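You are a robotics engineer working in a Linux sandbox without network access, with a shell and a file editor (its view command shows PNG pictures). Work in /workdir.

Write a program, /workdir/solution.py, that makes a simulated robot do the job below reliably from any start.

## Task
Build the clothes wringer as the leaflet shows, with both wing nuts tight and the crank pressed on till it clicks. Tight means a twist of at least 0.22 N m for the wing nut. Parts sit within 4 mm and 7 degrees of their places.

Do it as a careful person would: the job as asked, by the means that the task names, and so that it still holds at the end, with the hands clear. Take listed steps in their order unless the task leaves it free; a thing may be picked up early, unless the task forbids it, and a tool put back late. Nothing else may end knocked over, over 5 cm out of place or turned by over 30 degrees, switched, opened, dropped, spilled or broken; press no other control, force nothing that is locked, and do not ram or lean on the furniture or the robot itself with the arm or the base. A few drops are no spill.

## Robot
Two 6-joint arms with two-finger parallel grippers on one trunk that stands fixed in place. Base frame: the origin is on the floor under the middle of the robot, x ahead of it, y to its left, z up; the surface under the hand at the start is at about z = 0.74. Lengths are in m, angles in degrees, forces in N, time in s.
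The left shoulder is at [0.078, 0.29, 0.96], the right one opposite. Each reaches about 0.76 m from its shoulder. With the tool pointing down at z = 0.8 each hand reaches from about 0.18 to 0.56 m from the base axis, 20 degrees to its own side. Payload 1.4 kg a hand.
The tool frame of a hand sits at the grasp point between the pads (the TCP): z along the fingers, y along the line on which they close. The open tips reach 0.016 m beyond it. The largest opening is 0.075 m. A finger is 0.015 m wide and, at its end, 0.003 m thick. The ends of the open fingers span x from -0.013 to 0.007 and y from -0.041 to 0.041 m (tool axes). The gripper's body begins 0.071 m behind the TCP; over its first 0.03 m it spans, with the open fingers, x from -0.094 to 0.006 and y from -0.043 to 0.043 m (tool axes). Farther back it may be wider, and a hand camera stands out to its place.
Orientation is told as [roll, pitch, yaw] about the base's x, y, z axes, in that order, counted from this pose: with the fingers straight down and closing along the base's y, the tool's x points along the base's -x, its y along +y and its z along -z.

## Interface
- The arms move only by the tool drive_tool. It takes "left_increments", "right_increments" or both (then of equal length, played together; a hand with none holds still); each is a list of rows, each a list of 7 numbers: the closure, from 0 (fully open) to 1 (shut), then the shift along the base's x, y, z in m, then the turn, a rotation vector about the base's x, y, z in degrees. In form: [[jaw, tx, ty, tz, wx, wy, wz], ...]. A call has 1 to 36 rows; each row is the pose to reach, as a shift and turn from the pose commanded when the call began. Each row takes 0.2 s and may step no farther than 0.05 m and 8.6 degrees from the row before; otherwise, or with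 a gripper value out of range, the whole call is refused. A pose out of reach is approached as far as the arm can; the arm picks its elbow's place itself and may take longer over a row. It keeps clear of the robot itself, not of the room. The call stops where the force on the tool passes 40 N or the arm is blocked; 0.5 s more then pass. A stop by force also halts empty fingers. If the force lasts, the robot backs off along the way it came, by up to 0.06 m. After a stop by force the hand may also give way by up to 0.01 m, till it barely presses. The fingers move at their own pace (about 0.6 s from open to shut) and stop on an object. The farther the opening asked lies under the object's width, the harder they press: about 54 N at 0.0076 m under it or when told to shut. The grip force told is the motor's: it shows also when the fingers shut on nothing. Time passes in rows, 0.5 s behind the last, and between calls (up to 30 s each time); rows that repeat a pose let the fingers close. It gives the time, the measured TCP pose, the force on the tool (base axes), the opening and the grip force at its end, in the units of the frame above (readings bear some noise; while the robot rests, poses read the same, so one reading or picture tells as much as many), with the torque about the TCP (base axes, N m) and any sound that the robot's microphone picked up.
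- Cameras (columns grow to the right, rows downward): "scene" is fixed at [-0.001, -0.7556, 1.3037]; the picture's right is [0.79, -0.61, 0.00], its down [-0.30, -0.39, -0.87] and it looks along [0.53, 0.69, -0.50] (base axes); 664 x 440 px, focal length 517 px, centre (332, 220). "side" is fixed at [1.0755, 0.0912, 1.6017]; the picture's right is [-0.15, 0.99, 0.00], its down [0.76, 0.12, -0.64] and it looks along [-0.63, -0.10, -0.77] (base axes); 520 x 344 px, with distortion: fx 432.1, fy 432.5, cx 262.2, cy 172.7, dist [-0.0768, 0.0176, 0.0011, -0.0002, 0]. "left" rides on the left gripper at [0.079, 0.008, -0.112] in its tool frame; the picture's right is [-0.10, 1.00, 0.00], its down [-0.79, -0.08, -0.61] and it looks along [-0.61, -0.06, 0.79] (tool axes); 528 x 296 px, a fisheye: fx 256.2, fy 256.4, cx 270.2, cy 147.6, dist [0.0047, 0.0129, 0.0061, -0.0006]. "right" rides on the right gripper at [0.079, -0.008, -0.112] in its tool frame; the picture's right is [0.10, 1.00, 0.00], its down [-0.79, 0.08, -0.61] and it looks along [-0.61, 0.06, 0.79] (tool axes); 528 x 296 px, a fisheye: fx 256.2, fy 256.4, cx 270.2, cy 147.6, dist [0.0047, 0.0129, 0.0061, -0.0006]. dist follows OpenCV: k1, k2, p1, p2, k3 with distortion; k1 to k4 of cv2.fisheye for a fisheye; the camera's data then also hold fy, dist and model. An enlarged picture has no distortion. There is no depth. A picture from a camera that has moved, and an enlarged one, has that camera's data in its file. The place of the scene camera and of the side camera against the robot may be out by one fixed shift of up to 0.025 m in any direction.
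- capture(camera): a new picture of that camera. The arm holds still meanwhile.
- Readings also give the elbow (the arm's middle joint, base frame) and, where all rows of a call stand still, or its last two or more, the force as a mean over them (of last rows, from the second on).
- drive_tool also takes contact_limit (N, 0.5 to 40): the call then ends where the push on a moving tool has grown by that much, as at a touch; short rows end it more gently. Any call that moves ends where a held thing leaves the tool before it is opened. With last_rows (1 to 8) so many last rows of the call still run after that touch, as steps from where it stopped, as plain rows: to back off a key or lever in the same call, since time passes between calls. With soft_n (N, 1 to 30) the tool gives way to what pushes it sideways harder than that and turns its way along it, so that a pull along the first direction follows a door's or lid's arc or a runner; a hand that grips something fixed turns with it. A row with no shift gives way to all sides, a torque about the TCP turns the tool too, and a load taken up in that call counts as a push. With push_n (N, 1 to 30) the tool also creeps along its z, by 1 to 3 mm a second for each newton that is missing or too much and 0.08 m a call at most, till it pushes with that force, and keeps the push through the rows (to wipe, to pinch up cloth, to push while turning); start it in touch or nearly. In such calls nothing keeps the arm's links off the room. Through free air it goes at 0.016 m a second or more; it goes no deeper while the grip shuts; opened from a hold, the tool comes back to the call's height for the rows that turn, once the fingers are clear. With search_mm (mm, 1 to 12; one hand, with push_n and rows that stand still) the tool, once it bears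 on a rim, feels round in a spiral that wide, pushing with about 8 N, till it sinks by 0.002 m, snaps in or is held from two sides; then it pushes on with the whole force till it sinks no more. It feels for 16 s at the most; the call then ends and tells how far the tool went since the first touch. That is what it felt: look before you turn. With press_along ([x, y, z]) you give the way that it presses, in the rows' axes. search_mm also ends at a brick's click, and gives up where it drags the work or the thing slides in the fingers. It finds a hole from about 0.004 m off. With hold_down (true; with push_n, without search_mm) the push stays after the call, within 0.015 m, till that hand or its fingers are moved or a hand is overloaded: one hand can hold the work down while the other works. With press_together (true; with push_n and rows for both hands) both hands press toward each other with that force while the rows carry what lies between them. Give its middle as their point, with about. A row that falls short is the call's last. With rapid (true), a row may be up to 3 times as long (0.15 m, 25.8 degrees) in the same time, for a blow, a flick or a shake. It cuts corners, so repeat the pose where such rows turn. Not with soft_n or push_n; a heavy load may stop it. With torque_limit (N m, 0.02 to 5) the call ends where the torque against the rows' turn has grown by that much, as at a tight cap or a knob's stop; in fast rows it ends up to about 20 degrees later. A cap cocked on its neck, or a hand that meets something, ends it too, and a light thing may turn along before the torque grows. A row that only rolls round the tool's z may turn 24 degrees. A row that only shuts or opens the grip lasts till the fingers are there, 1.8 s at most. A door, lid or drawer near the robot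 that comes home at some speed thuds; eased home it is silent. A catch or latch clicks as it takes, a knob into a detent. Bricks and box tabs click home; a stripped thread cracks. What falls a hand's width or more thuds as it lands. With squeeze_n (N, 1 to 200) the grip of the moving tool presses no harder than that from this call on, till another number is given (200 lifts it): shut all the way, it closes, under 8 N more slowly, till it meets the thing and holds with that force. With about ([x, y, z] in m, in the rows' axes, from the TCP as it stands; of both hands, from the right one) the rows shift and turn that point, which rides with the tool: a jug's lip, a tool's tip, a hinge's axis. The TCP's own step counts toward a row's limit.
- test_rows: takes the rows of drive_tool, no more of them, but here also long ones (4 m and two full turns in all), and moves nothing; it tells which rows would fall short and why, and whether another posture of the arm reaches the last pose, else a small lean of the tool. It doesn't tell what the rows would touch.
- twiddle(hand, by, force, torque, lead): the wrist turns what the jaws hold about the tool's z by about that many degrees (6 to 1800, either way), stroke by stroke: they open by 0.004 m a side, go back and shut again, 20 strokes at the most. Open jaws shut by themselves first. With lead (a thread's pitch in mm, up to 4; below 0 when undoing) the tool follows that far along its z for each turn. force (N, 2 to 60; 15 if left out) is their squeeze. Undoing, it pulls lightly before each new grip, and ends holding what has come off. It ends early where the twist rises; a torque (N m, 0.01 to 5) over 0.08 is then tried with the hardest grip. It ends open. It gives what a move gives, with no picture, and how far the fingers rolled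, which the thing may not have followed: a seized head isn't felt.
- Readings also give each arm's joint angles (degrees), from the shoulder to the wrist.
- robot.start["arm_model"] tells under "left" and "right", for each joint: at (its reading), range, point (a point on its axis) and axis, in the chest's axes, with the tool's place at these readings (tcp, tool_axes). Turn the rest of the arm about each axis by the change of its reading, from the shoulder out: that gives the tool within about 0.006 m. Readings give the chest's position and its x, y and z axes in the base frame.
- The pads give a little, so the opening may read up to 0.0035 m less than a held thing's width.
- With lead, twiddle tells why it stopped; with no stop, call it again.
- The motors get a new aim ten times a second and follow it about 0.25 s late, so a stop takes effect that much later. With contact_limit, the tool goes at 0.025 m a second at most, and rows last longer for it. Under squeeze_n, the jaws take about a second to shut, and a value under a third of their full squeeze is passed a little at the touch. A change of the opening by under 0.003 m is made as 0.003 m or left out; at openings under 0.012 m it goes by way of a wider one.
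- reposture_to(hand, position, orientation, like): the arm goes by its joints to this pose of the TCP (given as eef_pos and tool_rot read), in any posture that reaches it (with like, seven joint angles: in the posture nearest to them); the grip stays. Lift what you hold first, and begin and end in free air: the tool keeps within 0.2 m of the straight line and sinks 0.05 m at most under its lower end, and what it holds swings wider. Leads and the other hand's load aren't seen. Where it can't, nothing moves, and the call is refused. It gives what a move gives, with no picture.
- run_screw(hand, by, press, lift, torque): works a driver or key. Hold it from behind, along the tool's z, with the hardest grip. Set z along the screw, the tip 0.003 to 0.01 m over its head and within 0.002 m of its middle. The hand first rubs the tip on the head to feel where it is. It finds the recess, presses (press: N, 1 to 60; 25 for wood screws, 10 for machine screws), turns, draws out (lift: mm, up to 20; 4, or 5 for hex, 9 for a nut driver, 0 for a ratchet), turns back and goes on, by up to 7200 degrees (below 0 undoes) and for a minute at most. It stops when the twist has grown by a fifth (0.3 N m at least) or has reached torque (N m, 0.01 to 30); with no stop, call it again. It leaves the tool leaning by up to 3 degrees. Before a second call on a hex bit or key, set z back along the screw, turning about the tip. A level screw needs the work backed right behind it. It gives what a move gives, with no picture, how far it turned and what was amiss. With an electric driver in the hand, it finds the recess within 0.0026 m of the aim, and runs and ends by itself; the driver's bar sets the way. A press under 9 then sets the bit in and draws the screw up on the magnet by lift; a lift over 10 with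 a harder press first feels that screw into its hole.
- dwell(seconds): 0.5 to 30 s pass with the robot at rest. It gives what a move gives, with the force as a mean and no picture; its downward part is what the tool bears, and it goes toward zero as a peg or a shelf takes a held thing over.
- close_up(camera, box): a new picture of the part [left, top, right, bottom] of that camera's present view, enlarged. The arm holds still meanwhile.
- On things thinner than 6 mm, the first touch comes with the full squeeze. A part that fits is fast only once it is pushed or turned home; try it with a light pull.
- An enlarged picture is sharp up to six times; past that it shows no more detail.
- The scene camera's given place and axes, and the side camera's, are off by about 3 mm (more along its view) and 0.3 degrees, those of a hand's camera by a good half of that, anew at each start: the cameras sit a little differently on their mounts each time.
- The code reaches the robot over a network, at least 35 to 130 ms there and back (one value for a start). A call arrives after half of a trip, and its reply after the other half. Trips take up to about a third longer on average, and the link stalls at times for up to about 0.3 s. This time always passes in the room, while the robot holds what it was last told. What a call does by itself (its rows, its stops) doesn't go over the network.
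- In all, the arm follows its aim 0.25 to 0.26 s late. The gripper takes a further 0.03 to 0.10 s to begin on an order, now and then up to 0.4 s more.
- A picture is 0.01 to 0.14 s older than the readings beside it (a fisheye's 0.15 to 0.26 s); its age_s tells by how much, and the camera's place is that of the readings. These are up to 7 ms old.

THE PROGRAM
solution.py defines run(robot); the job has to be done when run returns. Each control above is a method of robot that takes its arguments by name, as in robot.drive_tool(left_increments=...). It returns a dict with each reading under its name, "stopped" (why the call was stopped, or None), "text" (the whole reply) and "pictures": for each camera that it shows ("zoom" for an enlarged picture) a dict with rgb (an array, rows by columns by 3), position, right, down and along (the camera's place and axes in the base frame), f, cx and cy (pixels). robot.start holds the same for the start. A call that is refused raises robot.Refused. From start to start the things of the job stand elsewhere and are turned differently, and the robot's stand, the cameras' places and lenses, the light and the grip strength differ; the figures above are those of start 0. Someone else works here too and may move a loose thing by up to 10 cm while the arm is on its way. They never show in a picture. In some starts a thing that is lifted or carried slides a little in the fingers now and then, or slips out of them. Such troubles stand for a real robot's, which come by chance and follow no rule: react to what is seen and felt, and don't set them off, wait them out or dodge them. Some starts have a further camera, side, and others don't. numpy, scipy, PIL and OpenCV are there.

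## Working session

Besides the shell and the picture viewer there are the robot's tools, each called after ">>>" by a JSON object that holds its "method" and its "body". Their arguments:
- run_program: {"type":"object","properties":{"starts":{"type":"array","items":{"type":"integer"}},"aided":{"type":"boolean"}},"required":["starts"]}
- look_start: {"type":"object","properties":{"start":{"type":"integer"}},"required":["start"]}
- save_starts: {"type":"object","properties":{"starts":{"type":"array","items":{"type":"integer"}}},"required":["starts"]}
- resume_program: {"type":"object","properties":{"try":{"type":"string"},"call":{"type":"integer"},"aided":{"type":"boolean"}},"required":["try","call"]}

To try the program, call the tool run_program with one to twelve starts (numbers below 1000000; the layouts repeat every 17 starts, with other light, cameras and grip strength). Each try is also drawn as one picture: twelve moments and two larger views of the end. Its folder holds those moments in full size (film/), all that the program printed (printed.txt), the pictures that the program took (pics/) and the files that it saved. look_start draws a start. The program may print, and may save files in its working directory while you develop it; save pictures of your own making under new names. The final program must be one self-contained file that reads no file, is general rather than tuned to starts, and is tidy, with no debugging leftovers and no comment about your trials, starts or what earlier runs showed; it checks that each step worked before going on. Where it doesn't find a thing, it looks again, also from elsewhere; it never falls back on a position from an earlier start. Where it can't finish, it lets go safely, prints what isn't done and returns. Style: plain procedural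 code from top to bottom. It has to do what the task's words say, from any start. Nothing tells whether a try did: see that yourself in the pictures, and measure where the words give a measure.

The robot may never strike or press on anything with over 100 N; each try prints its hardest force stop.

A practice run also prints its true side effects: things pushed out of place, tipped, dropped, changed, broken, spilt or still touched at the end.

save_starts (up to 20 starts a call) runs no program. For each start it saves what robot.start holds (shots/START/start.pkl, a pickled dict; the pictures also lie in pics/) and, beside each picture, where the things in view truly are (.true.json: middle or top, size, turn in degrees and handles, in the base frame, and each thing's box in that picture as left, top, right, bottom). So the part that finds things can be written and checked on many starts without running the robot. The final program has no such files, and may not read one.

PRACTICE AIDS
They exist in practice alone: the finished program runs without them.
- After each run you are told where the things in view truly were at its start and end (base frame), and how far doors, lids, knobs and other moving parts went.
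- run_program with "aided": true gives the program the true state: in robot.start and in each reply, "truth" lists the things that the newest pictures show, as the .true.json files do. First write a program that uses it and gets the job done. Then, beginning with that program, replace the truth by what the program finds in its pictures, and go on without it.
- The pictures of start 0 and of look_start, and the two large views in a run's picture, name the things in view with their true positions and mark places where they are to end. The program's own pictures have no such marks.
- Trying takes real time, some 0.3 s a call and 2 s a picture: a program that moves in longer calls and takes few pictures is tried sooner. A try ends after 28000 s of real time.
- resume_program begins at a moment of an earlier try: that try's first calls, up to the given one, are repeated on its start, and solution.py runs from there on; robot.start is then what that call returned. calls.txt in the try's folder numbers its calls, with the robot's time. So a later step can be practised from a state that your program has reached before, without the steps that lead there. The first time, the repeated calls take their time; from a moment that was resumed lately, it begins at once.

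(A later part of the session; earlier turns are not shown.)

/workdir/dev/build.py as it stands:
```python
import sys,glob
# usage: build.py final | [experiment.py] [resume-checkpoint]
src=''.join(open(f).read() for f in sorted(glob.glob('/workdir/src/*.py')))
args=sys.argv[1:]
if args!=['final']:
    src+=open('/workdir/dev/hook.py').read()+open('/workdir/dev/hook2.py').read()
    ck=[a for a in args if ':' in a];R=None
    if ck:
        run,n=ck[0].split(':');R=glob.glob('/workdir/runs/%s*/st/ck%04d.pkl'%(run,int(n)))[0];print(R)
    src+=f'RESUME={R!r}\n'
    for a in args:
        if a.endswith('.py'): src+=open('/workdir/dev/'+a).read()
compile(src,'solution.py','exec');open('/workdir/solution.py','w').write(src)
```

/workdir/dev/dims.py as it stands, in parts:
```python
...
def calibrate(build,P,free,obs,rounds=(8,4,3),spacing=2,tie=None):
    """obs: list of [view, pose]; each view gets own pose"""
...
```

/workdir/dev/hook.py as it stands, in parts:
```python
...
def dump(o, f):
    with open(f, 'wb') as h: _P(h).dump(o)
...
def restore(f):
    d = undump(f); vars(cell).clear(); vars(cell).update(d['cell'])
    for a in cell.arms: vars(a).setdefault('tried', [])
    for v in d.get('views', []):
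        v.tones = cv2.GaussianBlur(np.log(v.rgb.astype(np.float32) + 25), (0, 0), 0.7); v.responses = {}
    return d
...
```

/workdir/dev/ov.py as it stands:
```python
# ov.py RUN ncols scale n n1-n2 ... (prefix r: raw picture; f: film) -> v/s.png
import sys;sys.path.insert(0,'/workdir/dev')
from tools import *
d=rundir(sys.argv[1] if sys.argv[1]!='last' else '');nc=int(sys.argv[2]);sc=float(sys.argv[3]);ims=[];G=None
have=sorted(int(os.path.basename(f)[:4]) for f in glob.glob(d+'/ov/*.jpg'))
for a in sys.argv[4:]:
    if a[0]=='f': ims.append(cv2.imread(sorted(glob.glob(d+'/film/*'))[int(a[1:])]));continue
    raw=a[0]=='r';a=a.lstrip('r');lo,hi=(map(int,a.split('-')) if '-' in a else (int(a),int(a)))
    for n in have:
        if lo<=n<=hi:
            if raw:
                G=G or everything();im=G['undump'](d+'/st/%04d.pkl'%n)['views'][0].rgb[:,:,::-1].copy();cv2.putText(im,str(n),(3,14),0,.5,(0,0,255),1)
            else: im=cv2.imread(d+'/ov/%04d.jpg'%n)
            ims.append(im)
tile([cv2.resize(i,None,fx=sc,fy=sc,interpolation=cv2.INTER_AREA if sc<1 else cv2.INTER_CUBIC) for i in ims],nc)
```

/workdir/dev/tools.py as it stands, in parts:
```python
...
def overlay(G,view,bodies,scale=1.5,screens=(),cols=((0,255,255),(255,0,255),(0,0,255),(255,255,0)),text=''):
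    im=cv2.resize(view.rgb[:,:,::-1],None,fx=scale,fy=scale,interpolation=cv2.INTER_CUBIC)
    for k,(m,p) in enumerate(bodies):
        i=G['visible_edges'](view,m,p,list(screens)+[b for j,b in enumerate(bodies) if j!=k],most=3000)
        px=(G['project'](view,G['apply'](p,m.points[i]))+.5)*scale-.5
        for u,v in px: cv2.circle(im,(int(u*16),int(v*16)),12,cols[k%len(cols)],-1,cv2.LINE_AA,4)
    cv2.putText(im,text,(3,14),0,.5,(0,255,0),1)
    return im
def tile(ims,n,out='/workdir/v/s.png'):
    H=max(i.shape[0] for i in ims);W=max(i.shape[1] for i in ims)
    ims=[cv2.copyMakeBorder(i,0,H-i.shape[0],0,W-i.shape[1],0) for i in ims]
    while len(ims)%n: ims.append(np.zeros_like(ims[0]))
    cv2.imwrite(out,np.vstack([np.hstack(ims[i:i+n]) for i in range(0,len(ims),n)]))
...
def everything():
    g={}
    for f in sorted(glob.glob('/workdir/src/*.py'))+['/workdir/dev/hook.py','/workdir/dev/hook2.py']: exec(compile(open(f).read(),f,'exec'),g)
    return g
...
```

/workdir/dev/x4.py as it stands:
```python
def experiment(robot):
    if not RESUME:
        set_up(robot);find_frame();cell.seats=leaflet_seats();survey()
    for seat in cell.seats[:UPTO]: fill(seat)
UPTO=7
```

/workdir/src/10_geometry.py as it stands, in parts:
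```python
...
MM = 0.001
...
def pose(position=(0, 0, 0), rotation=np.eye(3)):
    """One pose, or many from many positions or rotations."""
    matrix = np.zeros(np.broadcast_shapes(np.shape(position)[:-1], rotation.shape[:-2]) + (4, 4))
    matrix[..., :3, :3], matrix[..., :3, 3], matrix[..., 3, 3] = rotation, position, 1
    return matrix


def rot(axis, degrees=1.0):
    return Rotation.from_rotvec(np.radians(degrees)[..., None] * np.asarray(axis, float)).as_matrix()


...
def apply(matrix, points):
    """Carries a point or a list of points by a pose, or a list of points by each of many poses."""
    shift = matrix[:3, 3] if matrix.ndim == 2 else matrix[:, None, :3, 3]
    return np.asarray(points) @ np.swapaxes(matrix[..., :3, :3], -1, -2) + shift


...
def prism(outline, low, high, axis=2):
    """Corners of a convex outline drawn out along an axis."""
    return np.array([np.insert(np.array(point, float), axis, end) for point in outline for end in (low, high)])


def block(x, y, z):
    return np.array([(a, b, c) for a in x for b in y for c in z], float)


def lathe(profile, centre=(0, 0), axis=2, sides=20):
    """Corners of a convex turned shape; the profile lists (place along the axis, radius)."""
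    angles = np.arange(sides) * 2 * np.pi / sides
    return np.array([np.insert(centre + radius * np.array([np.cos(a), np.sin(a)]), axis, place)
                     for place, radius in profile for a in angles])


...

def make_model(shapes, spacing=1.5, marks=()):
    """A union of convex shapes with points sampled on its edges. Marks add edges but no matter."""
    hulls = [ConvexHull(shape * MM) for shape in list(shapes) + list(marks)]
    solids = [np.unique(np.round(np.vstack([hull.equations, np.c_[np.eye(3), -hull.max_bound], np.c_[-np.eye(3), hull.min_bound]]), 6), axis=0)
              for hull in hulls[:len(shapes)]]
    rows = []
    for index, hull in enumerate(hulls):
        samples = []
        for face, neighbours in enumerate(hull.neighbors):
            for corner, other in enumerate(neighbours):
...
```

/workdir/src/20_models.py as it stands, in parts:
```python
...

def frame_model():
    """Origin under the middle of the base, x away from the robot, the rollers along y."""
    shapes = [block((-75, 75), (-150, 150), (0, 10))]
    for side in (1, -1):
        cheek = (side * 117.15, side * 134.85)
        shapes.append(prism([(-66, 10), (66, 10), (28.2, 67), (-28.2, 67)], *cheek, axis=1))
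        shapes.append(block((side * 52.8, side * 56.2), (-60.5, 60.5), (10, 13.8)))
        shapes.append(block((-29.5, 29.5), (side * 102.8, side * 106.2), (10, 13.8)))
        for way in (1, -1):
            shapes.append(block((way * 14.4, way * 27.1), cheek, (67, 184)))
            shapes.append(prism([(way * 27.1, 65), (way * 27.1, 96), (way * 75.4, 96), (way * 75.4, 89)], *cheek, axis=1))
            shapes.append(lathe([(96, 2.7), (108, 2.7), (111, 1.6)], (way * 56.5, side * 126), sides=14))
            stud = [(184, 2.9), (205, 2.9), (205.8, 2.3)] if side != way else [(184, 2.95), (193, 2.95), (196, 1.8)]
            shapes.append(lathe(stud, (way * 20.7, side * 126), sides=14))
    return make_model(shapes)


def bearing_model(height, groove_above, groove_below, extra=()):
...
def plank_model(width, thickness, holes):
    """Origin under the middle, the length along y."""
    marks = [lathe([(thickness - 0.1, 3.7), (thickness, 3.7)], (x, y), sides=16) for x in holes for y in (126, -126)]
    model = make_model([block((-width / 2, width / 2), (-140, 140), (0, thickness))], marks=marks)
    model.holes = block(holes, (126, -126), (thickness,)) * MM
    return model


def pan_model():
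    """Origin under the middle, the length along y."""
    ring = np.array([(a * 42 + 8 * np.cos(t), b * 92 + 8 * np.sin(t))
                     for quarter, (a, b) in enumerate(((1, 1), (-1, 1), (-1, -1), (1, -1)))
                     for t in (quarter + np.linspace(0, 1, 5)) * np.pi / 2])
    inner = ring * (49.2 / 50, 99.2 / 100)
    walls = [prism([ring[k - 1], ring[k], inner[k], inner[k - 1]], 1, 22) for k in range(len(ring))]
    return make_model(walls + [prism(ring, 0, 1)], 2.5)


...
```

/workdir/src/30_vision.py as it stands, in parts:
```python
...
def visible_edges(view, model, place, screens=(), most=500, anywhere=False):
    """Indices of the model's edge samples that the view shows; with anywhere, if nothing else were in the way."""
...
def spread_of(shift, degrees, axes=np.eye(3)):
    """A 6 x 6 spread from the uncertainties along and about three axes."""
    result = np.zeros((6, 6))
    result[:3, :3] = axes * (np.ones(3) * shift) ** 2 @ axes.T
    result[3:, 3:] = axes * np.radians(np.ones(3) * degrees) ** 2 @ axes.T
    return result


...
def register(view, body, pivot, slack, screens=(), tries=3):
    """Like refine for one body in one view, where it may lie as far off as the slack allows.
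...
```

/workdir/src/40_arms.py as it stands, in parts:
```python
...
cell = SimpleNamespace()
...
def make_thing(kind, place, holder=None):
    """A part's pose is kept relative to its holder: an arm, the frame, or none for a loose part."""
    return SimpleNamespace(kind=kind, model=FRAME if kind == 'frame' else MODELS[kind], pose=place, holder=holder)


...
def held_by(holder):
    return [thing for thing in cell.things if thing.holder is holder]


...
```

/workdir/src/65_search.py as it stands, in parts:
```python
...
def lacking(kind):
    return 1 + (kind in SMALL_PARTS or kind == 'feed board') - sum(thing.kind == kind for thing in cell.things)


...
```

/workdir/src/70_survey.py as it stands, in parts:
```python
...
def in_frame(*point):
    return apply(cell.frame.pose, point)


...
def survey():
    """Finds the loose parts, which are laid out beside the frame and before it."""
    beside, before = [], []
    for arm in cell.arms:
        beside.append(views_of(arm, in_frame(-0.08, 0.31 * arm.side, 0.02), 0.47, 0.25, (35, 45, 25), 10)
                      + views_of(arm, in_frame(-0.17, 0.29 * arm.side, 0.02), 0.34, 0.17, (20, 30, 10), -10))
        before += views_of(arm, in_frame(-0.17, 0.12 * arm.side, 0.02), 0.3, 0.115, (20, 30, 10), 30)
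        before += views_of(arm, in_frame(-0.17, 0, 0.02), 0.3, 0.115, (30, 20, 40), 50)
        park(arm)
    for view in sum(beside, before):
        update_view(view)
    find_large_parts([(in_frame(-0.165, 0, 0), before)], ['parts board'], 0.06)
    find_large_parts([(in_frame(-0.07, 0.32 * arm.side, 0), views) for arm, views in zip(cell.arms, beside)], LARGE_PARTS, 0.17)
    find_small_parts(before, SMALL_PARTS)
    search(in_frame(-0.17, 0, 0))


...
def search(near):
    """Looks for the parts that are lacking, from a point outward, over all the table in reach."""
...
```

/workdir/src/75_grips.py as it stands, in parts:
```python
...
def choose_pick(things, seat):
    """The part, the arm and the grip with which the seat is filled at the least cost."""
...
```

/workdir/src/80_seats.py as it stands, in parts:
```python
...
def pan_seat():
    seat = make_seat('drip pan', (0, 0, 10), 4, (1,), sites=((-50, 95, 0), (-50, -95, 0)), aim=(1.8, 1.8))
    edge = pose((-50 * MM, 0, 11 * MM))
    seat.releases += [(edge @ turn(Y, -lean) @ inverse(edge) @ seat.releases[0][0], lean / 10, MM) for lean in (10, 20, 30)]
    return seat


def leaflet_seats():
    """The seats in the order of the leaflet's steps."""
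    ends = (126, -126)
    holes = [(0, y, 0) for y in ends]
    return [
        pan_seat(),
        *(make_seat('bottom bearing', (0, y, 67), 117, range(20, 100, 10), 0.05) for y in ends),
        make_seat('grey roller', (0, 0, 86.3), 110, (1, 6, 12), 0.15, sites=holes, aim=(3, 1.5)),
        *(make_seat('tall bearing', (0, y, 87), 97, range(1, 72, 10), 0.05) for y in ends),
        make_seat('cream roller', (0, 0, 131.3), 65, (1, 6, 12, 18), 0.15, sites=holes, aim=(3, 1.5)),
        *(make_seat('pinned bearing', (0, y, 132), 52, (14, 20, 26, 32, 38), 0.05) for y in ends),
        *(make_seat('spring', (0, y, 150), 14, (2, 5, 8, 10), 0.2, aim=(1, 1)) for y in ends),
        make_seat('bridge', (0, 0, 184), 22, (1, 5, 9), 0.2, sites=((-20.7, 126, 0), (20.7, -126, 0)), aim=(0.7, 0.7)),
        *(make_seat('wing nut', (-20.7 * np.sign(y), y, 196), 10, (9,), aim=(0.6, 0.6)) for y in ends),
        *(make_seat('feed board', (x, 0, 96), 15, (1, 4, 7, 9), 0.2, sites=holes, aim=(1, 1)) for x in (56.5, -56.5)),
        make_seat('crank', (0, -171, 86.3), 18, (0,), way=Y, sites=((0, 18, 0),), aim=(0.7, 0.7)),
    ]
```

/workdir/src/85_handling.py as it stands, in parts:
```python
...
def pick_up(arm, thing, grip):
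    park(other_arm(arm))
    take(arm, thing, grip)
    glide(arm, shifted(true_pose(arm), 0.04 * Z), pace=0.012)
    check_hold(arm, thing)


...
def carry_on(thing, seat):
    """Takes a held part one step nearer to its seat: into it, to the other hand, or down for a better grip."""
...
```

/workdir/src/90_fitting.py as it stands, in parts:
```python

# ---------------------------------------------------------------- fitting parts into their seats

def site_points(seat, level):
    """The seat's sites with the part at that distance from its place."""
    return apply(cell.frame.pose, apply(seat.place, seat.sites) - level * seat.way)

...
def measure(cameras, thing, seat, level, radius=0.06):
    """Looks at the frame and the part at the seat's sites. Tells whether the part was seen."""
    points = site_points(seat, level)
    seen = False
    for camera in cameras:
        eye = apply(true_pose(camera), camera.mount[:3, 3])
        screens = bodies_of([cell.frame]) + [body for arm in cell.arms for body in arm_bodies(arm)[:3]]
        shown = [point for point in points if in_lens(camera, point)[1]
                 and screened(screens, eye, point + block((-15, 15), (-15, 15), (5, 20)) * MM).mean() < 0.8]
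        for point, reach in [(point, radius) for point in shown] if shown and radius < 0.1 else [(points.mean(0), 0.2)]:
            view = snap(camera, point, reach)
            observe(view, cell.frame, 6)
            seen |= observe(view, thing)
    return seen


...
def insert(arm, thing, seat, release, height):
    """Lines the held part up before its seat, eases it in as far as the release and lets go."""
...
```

View /workdir/v/s.png

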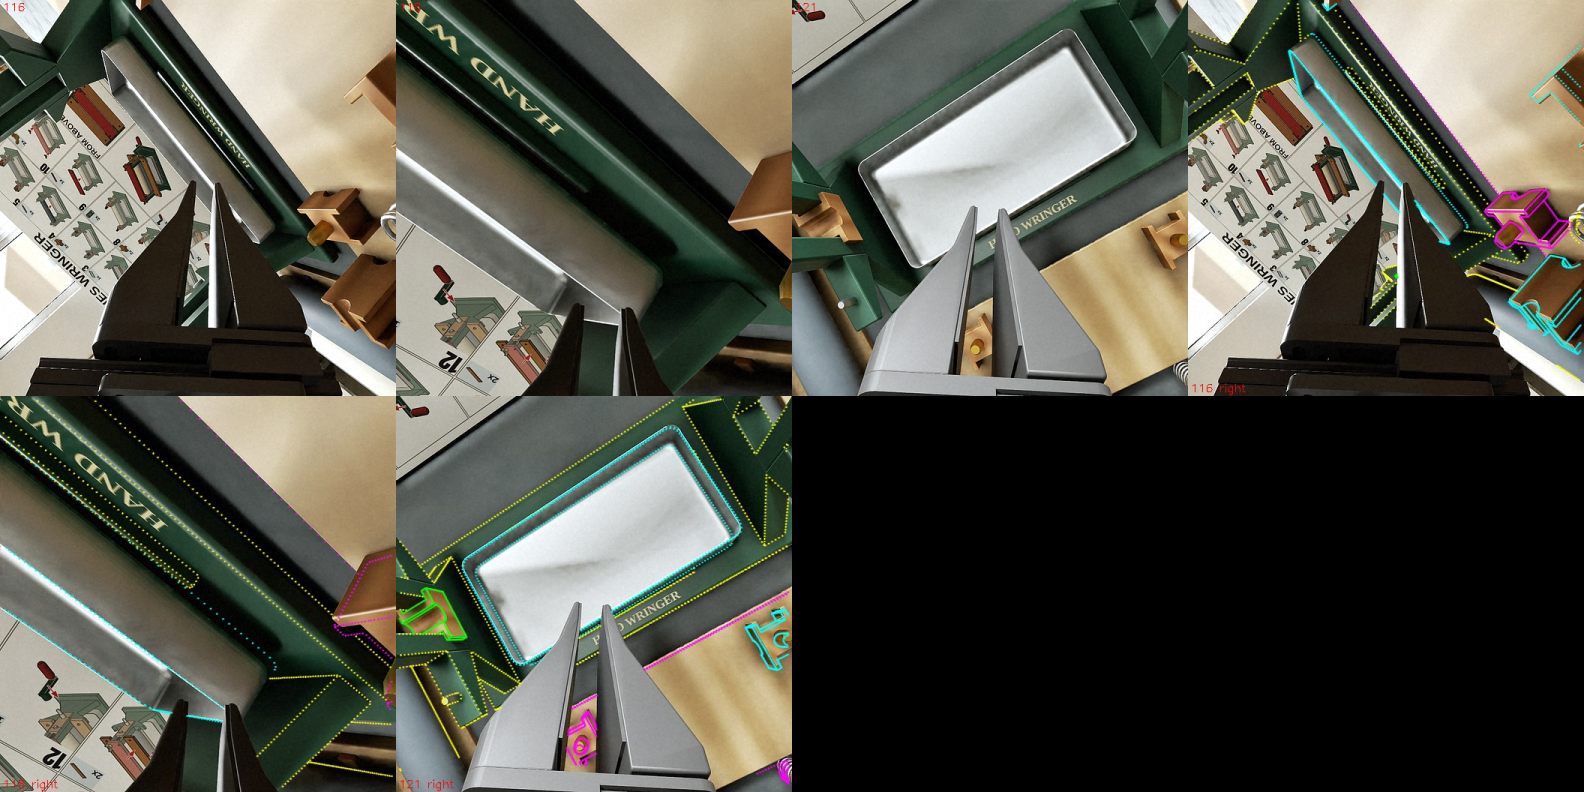

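```bash
cd /workdir; cat dev/dims.py | head -70; cat dev/cal_frame.py | head -60
```

```text
from tools import *
G=load('10','30');globals().update(G)
from scipy.spatial import cKDTree
def calibrate(build,P,free,obs,rounds=(8,4,3),spacing=2,tie=None):
    """obs: list of [view, pose]; each view gets own pose"""
    for reach in rounds:
        m=build(P,spacing);D=[]
        for k in free:
            Q=dict(P);Q[k]+=0.1;m2=build(Q,spacing)
            key=lambda a:np.hstack([a.points,0.004*(a.first+a.second),0.004*np.abs(a.tangents)])
            _,j=cKDTree(key(m2)).query(key(m));d=m2.points[j]-m.points;d-=m2.tangents[j]*(d*m2.tangents[j]).sum(1)[:,None]
            d[np.linalg.norm(d,axis=1)>0.0003]=0;D.append(d/0.1)
        D=np.array(D);n=len(free);N=n+6*len(obs);Js=[];O=[];Sg=[];W=[]
        for i,(v,p) in enumerate(obs):
            idx=visible_edges(v,m,p,most=2000);pts=apply(p,m.points[idx]);px,nr=edge_pixels(v,pts,m.tangents[idx]@p[:3,:3].T)
            loc=apply(inverse(v.pose),pts);pull=np.column_stack([nr,-(nr*loc[:,:2]).sum(1)/loc[:,2]])*v.f/loc[:,2:]@v.pose[:3,:3].T
            J=np.zeros((len(idx),N));J[:,:n]=np.einsum('kij,ij->ik',D[:,idx],pull@p[:3,:3]);J[:,n+6*i:n+6*i+6]=np.hstack([pull,np.cross(pts-p[:3,3],pull)])
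            o,s=edge_candidates(v,px,nr,reach);Js.append(J);O.append(o);Sg.append(s);W.append((m.lengths[idx]*v.f/loc[:,2]/8).clip(0,1))
        J,O,Sg,W=map(np.concatenate,(Js,O,Sg,W));x=np.zeros(N);B=np.diag(np.r_[np.ones(n)/1.5**2,np.tile([1e4]*3+[400]*3,len(obs))])
        for w in np.geomspace(max(reach/2,1.2),max(reach/6,1),8):
            mi=O-(J@x)[:,None];L=Sg*np.exp(-.5*(mi/w)**2);t=W*L.sum(1)/(L.sum(1)+.25)/(2*w)**2;r=(L*mi).sum(1)/(L.sum(1)+1e-9)
            H=J.T*t@J+B;x+=np.linalg.solve(H,J.T@(t*r)-B@x)
        for k,d in zip(free,x): P[k]+=d
        for i,o in enumerate(obs): o[1]=moved(o[1],x[n+6*i:n+6*i+3],np.degrees(x[n+6*i+3:n+6*i+6]))
    sd=np.sqrt(np.diag(np.linalg.inv(H)))
    print(' '.join(f'{k}={P[k]:.2f}({s:.2f})' for k,s in zip(free,sd)))
    return build(P,spacing)
from dims import *
def build(P,sp):
    p=SimpleNamespace(**P);S=[block((-75,75),(-150,150),(0,p.hb))]
    for s in(1,-1):
        y=sorted((s*(p.yc-p.ht),s*(p.yc+p.ht)));yp=sorted((s*(p.yc-p.hp),s*(p.yc+p.hp)));yb=sorted((s*(p.yc-p.hbk),s*(p.yc+p.hbk)))
        S.append(prism([(-p.fx,p.hb),(p.fx,p.hb),(p.tx,p.tz),(-p.tx,p.tz)],*y,axis=1))
        S.append(block((s*p.ri,s*p.ro),(-p.rl,p.rl),(p.hb,p.rh)));S.append(block((-p.sl,p.sl),(s*p.si,s*p.so),(p.hb,p.rh)))
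        for t in(1,-1):
            S.append(block((t*p.xi,t*p.xo),yp,(p.tz,p.top)))
            S.append(prism([(t*p.xo,p.b0),(t*p.xo,p.bz),(t*p.bx,p.bz),(t*p.bx,p.b1)],*yb,axis=1))
            S.append(lathe([(p.bz,p.pr),(p.pz-3,p.pr),(p.pz,p.pr-1.2)],(t*p.px,s*p.yc)))
            S.append(lathe([(p.top,p.sr),(p.sz-1,p.sr),(p.sz,p.sr-.7)] if s*t<0 else [(p.top,p.qr),(p.qz-3,p.qr),(p.qz,p.qr-1.2)],(t*p.sx,s*p.yc)))
    return make_model(S,sp)
P=dict(hb=12,yc=125,ht=9,hp=9,hbk=9,fx=68,tx=29,tz=68,ri=52,ro=55,rl=60,rh=16,sl=30,si=102,so=105,xi=13,xo=28,top=184,b0=67,bz=96,bx=74,b1=89,pr=3.5,pz=109,px=57,sr=3,sz=206,qr=3.5,qz=194,sx=21)
m=build(P,2);F=pose((.555,.01,.74));obs=[]
for r,n,sh in [(2,7,.025),(2,6,.025),(2,11,.025),(2,12,.025),(2,14,.025)]+[(3,n,0) for n in(5,9,12,16,19,24,27,30,34,37)]:
    v=make_view(pic(r,n));p=shifted(F,(0,sh,0));t=time.time()
    c=apply(inverse(v.pose),apply(p,m.points));ok=in_picture(v,project(v,apply(p,m.points)),-50);piv=apply(p,m.points)[ok].mean(0)
    f=register(v,[(m,p)],piv,spread_of(.01,3),.03,rolls=(-3,0,3));print(r,n,round(f.score,2),round(f.count),(f.motion@p)[:3,3].round(4),difference(f.motion,np.eye(4))[1].round(1),round(time.time()-t,2))
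    if f.score>.2: obs.append([v,f.motion@p])
for k in range(3): m=calibrate(build,P,list(P),obs,spacing=1.5)
tile([overlay(G,v,[(m,p)],1.3) for v,p in [obs[0],obs[1],obs[-4],obs[-1]]],2)
pickle.dump(P,open('frameP.pkl','wb'))
```

```bash
cd /workdir; python3 dev/ov.py 020 2 1.5 r116 116 r118 118
```

```text
(no output)
```

View /workdir/v/s.png

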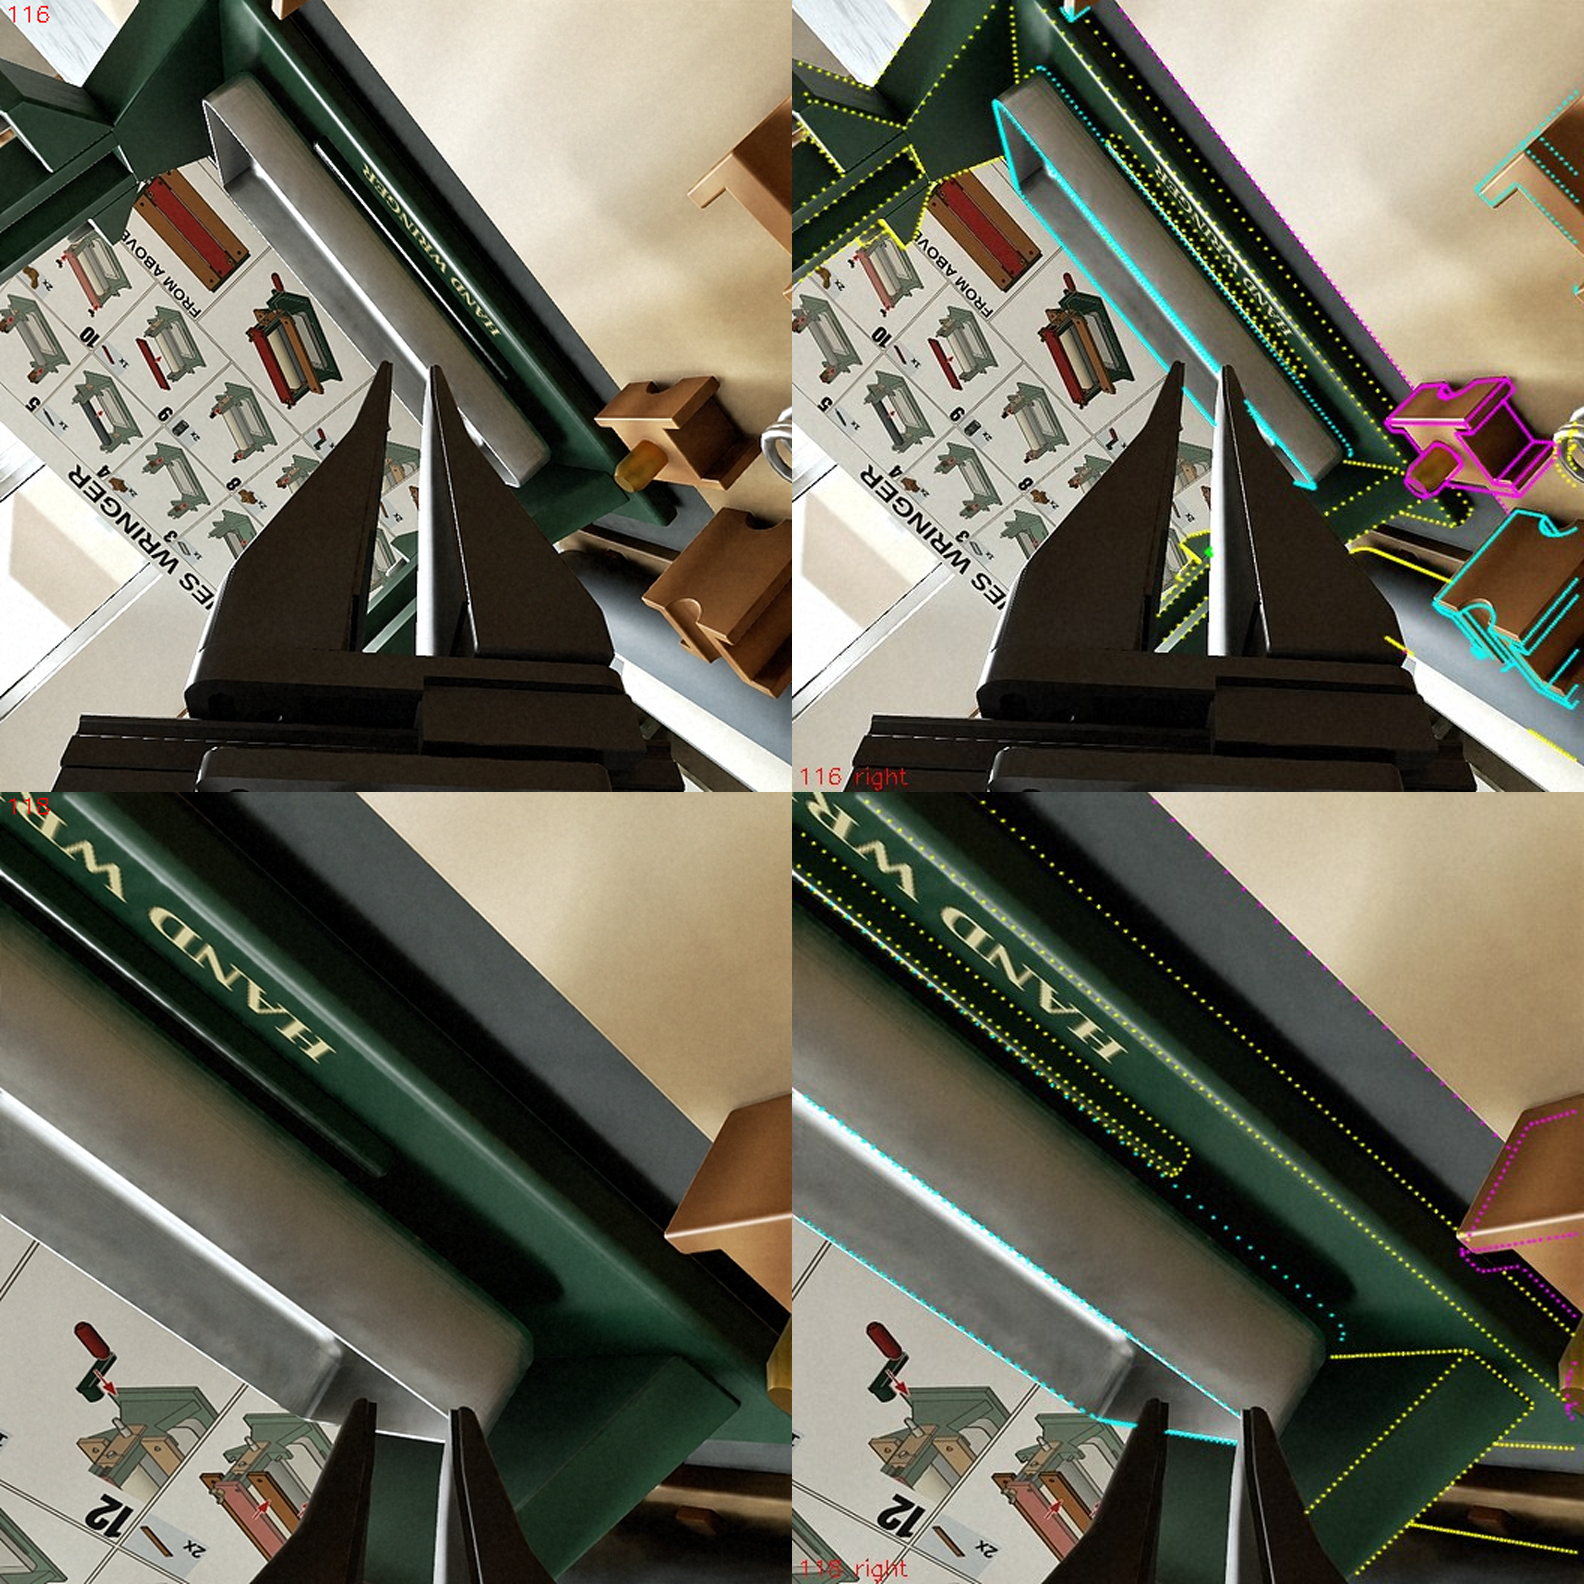

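```bash
cd /workdir/dev; cat > cal_frame2.py <<'E'
from dims import *
import dims
g=everything()
def build(P,sp):
    p=SimpleNamespace(**P);S=[block((-p.wx,p.wx),(-p.wy,p.wy),(p.h0,p.hb))]
    for s in(1,-1):
        y=sorted((s*(p.yc-p.ht),s*(p.yc+p.ht)))
        S.append(prism([(-p.fx,p.hb),(p.fx,p.hb),(p.tx,p.tz),(-p.tx,p.tz)],*y,axis=1))
        S.append(block((s*p.ri,s*p.ro),(-p.rl,p.rl),(p.hb,p.rh)));S.append(block((-p.sl,p.sl),(s*p.si,s*p.so),(p.hb,p.rh)))
        for t in(1,-1):
            S.append(block((t*p.xi,t*p.xo),y,(p.tz,p.top)))
            S.append(prism([(t*p.xo,p.b0),(t*p.xo,p.bz),(t*p.bx,p.bz),(t*p.bx,p.b1)],*y,axis=1))
            S.append(lathe([(p.bz,p.pr),(p.pz-3,p.pr),(p.pz,p.pr-1.1)],(t*p.px,s*p.yc)))
            S.append(lathe([(p.top,p.sr),(p.sz-1,p.sr),(p.sz,p.sr-.7)] if s*t<0 else [(p.top,p.qr),(p.qz-3,p.qr),(p.qz,p.qr-1.2)],(t*p.sx,s*p.yc)))
    return make_model(S,sp)
P=dict(wx=75,wy=150,h0=2,hb=13,yc=126,ht=8.85,fx=66,tx=28.2,tz=69,ri=52.8,ro=56.2,rl=60.5,rh=17,sl=29.5,si=102.8,so=106.2,xi=14.4,xo=27.1,top=184,b0=65,bz=96,bx=75.4,b1=89,pr=2.7,pz=111,px=56.5,sr=2.9,sz=205.8,qr=2.95,qz=196,sx=20.7)
m=build(P,1.5);obs=[]
for f in sorted(glob.glob('/workdir/runs/01[029]*/st/0*.pkl')+glob.glob('/workdir/runs/020*/st/0*.pkl')):
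    d=g['restore'](f);v=d['views'][0];c=g['cell']
    if c.frame is None: continue
    v.screens=v.screens+g['bodies_of'](t for t in c.things if t is not c.frame);p=c.frame.pose
    idx=visible_edges(v,m,p)
    if len(idx)<150: continue
    pts=apply(p,m.points[idx])
    if np.ptp(pts[:,2])<.08: continue
    r=register(v,(m,p),pts.mean(0),spread_of(.008,1.5))
    if r.score>.6 and r.count>150: obs.append([v,r.motion@p])
print(len(obs))
for k in range(3): m=calibrate(build,P,[k for k in P if k not in('sz','wy')],obs,spacing=1.5)
pickle.dump((P,[(v.rgb,v.pose,v.f,v.cx,v.cy,p) for v,p in obs]),open('/tmp/frameP2.pkl','wb'))
E
time python3 cal_frame2.py
```

```text
48
wx=74.06(0.05) h0=1.34(0.19) hb=11.29(0.16) yc=125.91(0.05) ht=8.70(0.02) fx=65.56(0.13) tx=28.01(0.23) tz=68.19(0.22) ri=54.26(0.06) ro=54.43(0.05) rl=60.63(0.23) rh=15.01(0.16) sl=28.75(0.29) si=103.10(0.10) so=106.06(0.10) xi=14.36(0.06) xo=27.00(0.07) top=184.64(0.09) b0=66.24(0.24) bz=96.93(0.13) bx=74.78(0.09) b1=89.31(0.17) pr=2.92(0.03) pz=111.43(0.19) px=56.48(0.11) sr=2.92(0.03) qr=2.91(0.09) qz=196.19(0.19) sx=20.71(0.10)
wx=74.02(0.05) h0=1.34(0.19) hb=11.34(0.16) yc=125.88(0.05) ht=8.70(0.02) fx=65.53(0.13) tx=28.03(0.23) tz=68.22(0.22) ri=54.45(0.05) ro=54.27(0.06) rl=60.60(0.22) rh=15.06(0.16) sl=28.73(0.30) si=103.09(0.10) so=105.97(0.10) xi=14.37(0.06) xo=26.99(0.07) top=184.64(0.09) b0=66.31(0.24) bz=96.96(0.13) bx=74.74(0.09) b1=89.32(0.17) pr=2.92(0.03) pz=111.51(0.19) px=56.51(0.11) sr=2.92(0.03) qr=2.91(0.09) qz=196.24(0.19) sx=20.73(0.10)
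wx=74.01(0.05) h0=1.30(0.19) hb=11.34(0.16) yc=125.90(0.05) ht=8.70(0.02) fx=65.53(0.13) tx=28.03(0.23) tz=68.22(0.22) ri=54.30(0.06) ro=54.47(0.05) rl=60.61(0.22) rh=15.06(0.16) sl=28.76(0.29) si=103.10(0.10) so=105.99(0.10) xi=14.37(0.06) xo=26.99(0.07) top=184.65(0.09) b0=66.32(0.24) bz=96.95(0.13) bx=74.71(0.09) b1=89.31(0.17) pr=2.91(0.03) pz=111.49(0.19) px=56.52(0.11) sr=2.92(0.03) qr=2.91(0.09) qz=196.27(0.19) sx=20.70(0.10)
real	1m11.630s
user	1m22.081s
sys	0m2.810s
```

```bash
cd /workdir/dev; cat > cal_pan.py <<'E'
from dims import *
g=everything()
def ring(a,b,r): return np.array([(i*(a-r)+r*np.cos(t),j*(b-r)+r*np.sin(t)) for q,(i,j) in enumerate(((1,1),(-1,1),(-1,-1),(1,-1))) for t in (q+np.linspace(0,1,5))*np.pi/2])
def build(P,sp):
    p=SimpleNamespace(**P)
    R=[np.c_[ring(50-i,100-i,p.r),np.full(20,z)] for i,z in ((p.a,22),(p.a+p.t,22),(p.oi,p.oz),(p.ii,p.iz))]
    walls=[np.array([r[j] for r in R for j in (k-1,k)]) for k in range(20)]
    return make_model(walls+[np.vstack(R[2:])],sp)
P=dict(a=0,t=.8,r=8,oi=0.3,oz=0.5,ii=1.5,iz=2)
m=build(P,2.5);obs=[];names=[]
for f in sorted(glob.glob('/workdir/runs/010*/st/0*.pkl')+glob.glob('/workdir/runs/01[29]*/st/0*.pkl')+glob.glob('/workdir/runs/020*/st/0*.pkl')):
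    d=g['restore'](f);v=d['views'][0];c=g['cell']
    if c.frame is None: continue
    pans=[t for t in c.things if t.kind=='drip pan']
    p=g['place_of'](pans[0]) if pans else c.frame.pose@pose((0,-.237,.008),rot(Z,90))
    v.screens=v.screens+g['bodies_of'](t for t in c.things if t.kind!='drip pan')
    idx=visible_edges(v,m,p)
    if len(idx)<200: continue
    pts=apply(p,m.points[idx])
    r=register(v,(m,p),pts.mean(0),spread_of(.008,1.5))
    if r.score>.55 and r.count>120: obs.append([v,r.motion@p]);names.append(f[14:26]+f[-8:-4])
print(len(obs),names)
for k in range(3): m=calibrate(build,P,[k for k in P if k not in('a',)],obs,spacing=2.5)
tile([overlay(G,v,[(m,p)],1) for v,p in obs[::max(1,len(obs)//6)][:6]],3)
E
time python3 cal_pan.py
```

```text
33 ['010_start15/0012', '010_start15/0014', '010_start2/s0014', '010_start2/s0026', '010_start6/s0012', '010_start6/s0026', '010_start7/s0012', '010_start7/s0014', '010_start7/s0016', '010_start7/s0026', '010_start8/s0026', '010_start9/s0029', '012_start0/s0028', '012_start0/s0030', '012_start0/s0043', '012_start0/s0045', '012_start0/s0050', '012_start0/s0052', '019_start0/s0043', '019_start0/s0045', '019_start0/s0050', '019_start0/s0056', '019_start0/s0057', '019_start0/s0060', '019_start0/s0064', '019_start0/s0068', '019_start0/s0072', '019_start0/s0082', '019_start0/s0083', '019_start0/s0111', '020_start0/s0116', '020_start0/s0118', '020_start0/s0121']
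t=-0.01(0.03) r=7.70(0.07) oi=0.51(0.03) oz=1.15(0.07) ii=1.19(0.06) iz=1.99(0.10)
t=-0.01(0.02) r=7.62(0.04) oi=0.52(0.04) oz=1.39(0.11) ii=0.46(0.04) iz=1.26(0.08)
t=0.01(0.03) r=6.41(0.04) oi=0.32(0.05) oz=0.92(0.09) ii=0.52(0.03) iz=1.31(0.06)
real	0m16.327s
user	0m19.480s
sys	0m0.437s
```

View /workdir/v/s.png

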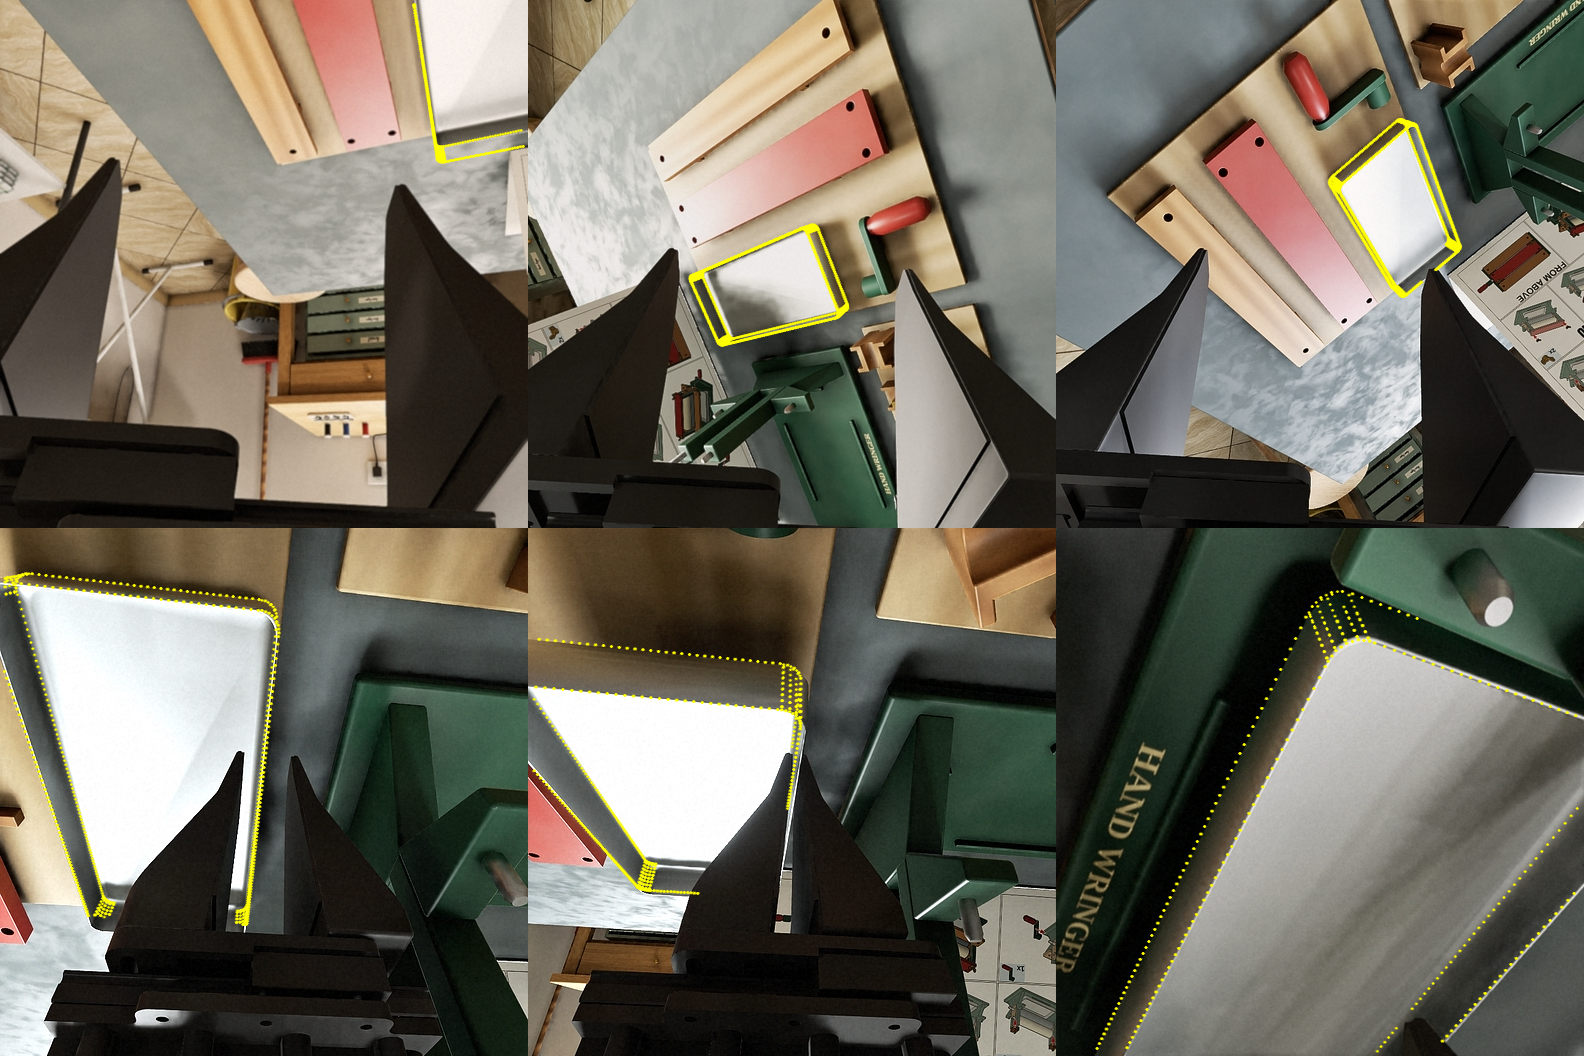

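```bash
cd /workdir; python3 - <<'E'
def sub(p,*pairs):
    s=open(p).read()
    for a,b in pairs:
        assert s.count(a)==1,(a,s.count(a))
        s=s.replace(a,b)
    open(p,'w').write(s)
open('dev/sub.py','w').write('''import glob
def sub(p,*pairs):
    p=glob.glob('/workdir/src/'+p+'*')[0] if '/' not in p else p
    s=open(p).read()
    for a,b in pairs:
        assert s.count(a)==1,(a,s.count(a))
        s=s.replace(a,b)
    open(p,'w').write(s)
def redef(p,name,new):
    """replace top-level def name by new text"""
    import re
    p=glob.glob('/workdir/src/'+p+'*')[0];s=open(p).read()
    m=re.search(r'^(@cache\\n)?def '+name+r'\\(.*?(?=^\\n\\n\\S|\\Z)',s,re.S|re.M);assert m,name
    open(p,'w').write(s[:m.start()]+new.strip('\\n')+'\\n'+s[m.end():])
''')
import sys;sys.path.insert(0,'dev')
from sub import *
redef('20','frame_model','''
def frame_model():
    """Origin under the middle of the base, x away from the robot, the rollers along y."""
    shapes = [block((-74.2, 74.2), (-149.5, 149.5), (1, 11.6))]
    for side in (1, -1):
        cheek = (side * 117.2, side * 134.7)
        shapes.append(prism([(-65.5, 11.6), (65.5, 11.6), (27.4, 69.3), (-27.4, 69.3)], *cheek, axis=1))
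        shapes.append(block((side * 53, side * 56), (-60.5, 60.5), (11.6, 15.6)))
        shapes.append(block((-29, 29), (side * 103, side * 106), (11.6, 15.6)))
        for way in (1, -1):
            shapes.append(block((way * 14.35, way * 27), cheek, (69.3, 184.7)))
            shapes.append(prism([(way * 27, 66.3), (way * 27, 96.9), (way * 74.8, 96.9), (way * 74.8, 89.3)], *cheek, axis=1))
            shapes.append(lathe([(96.9, 2.9), (108.5, 2.9), (111.5, 1.8)], (way * 56.5, side * 126), sides=14))
            stud = [(184.7, 2.9), (205, 2.9), (205.8, 2.3)] if side != way else [(184.7, 2.9), (193.3, 2.9), (196.3, 1.8)]
            shapes.append(lathe(stud, (way * 20.7, side * 126), sides=14))
    return make_model(shapes)
''')
sub('20',('''    """Origin under the middle, the length along y."""
    ring''','''    """Origin under the middle, the length along y. Of its edges only the rim is sharp enough to be looked for."""
    ring'''),('''    return make_model(walls + [prism(ring, 0, 1)], 2.5)''','''    return make_model(walls + [prism(ring, 0, 1)], 2.5, above=20)'''))
sub('10',("def make_model(shapes, spacing=1.5, marks=()):\n    \"\"\"A union of convex shapes with points sampled on its edges. Marks add edges but no matter.\"\"\"",
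 "def make_model(shapes, spacing=1.5, marks=(), above=-np.inf):\n    \"\"\"A union of convex shapes with points sampled on its edges above a height. Marks add edges but no matter.\"\"\""),
 ("    return SimpleNamespace(\n        points","    rows = rows[rows[:, 2] > above * MM]\n    return SimpleNamespace(\n        points"))
sub('80',("(0, 0, 10), 4, (1,)","(0, 0, 12.5), 5, (1,)"),("(-50 * MM, 0, 11 * MM)","(-50 * MM, 0, 13.5 * MM)"),
("(0, y, 67), 117, range(20, 100, 10)","(0, y, 70), 115, range(17, 100, 10)"),("(0, 0, 86.3), 110","(0, 0, 89.2), 108"),
("(0, y, 87), 97, range(1, 72, 10)","(0, y, 90), 95, range(1, 72, 10)"),("(0, 0, 131.3), 65","(0, 0, 134.2), 63"),
("(0, y, 132), 52, (14, 20, 26, 32, 38)","(0, y, 135), 50, (12, 18, 24, 30, 36)"),("(0, y, 150), 14","(0, y, 153), 14"),
("(0, 0, 184), 22","(0, 0, 185), 21"),("y, 196), 10, (9,)","y, 197), 9, (8,)"),("(x, 0, 96), 15","(x, 0, 97), 14.5"),("(0, -171, 86.3)","(0, -171, 89.2)"))
redef('90','fill','''
def advance(seat):
    held = [thing for arm in cell.arms for thing in held_by(arm)]
    if held:
        carry_on(held[0], seat)
    elif lacking(seat.kind):
        search(cell.last_seen)
    else:
        thing, arm, grip = choose_pick([thing for thing in held_by(None) if thing.kind == seat.kind], seat)
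        pick_up(arm, thing, grip)


def fill(seat):
    """Fills a seat step by step, and starts anew from where things are if a step goes wrong."""
    for arm in cell.arms:
        arm.tried = []
    for _ in range(TRIES):
        try:
            advance(seat)
        except (RuntimeError, cell.robot.Refused) as trouble:
            print(f'{seat.kind}: {trouble}')
        if seat.part is not None:
            return
    raise RuntimeError(f'the {seat.kind} could not be fitted')
''')
s=open('src/90_fitting.py').read().replace("their seats\n","their seats\n\nTRIES = 6\n\n",1);open('src/90_fitting.py','w').write(s)
sub('90',("[(point, radius) for point in shown] if shown and radius < 0.1 else","[(point, radius) for point in shown] if shown and radius < 0.1 and seat.kind != 'drip pan' else"))
sub('70',("    search(in_frame(-0.17, 0, 0))","    cell.last_seen = in_frame(-0.17, 0, 0)\n    search(cell.last_seen)"))
E
sed -i 's/UPTO=7/UPTO=12/' dev/x4.py; sed -i "s/    for a in cell.arms: vars(a).setdefault('tried', \[\])/&\n    vars(cell).setdefault('last_seen', np.array([.35, 0, .76]))/" dev/hook.py; python3 dev/build.py x4.py 012:39
```

```text
/workdir/runs/012_start0/st/ck0039.pkl
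```

>>> {"method": "resume_program", "body": {"try": "012_start0", "call": 39, "aided": true}}

```text
start 0: the program ran to its end; ended at 273 s after 109 calls; force stops 0; side effects: wr lower is still touched; picture: runs/021_start0/film.png
truly, at the start (base frame, m): wringer frame middle [0.555, 0.01, 0.843], turned -90.0 degrees; drip pan middle [0.555, -0.227, 0.759], turned 0.0 degrees; bottom bearing middle [0.428, 0.01, 0.758], turned 2.0 degrees; tall bearing middle [0.423, 0.156, 0.77], turned -90.0 degrees; pinned bearing middle [0.423, 0.098, 0.764], turned -90.0 degrees; coil spring middle [0.357, 0.084, 0.763], turned -55.0 degrees; feed board middle [0.495, 0.385, 0.761], turned 0.0 degrees; bottom bearing middle [0.334, 0.04, 0.758], turned -77.0 degrees; tall bearing middle [0.401, -0.138, 0.77], turned -56.0 degrees; pinned bearing middle [0.423, -0.078, 0.764], turned -90.0 degrees; coil spring middle [0.321, -0.039, 0.755], turned 87.0 degrees; feed board middle [0.495, -0.418, 0.761], turned 0.0 degrees; grey roller middle [0.493, 0.226, 0.77], turned -90.0 degrees; cream roller middle [0.495, 0.306, 0.77], turned -90.0 degrees; red bridge middle [0.537, -0.35, 0.762], turned -1.0 degrees; wing nut middle [0.36, 0.151, 0.756], turned -177.0 degrees
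truly, at the end (base frame, m): wringer frame middle [0.555, 0.01, 0.843], turned -90.0 degrees; drip pan middle [0.554, 0.01, 0.764], turned 90.0 degrees; bottom bearing middle [0.555, 0.135, 0.82], turned 90.0 degrees; tall bearing middle [0.423, 0.156, 0.77], turned -90.0 degrees; pinned bearing middle [0.423, 0.098, 0.764], turned -90.0 degrees; coil spring middle [0.357, 0.084, 0.763], turned -55.0 degrees; feed board middle [0.495, 0.385, 0.761], turned 0.0 degrees; bottom bearing middle [0.555, -0.115, 0.82], turned -90.0 degrees; tall bearing middle [0.401, -0.138, 0.77], turned -56.0 degrees; pinned bearing middle [0.423, -0.078, 0.764], turned -90.0 degrees; coil spring middle [0.321, -0.039, 0.755], turned 87.0 degrees; feed board middle [0.495, -0.418, 0.761], turned 0.0 degrees; grey roller middle [0.551, 0.003, 0.931], turned -9.0 degrees; cream roller middle [0.495, 0.306, 0.77], turned -90.0 degrees; red bridge middle [0.537, -0.35, 0.762], turned -2.0 degrees; wing nut middle [0.363, 0.151, 0.755], turned -177.0 degrees
```

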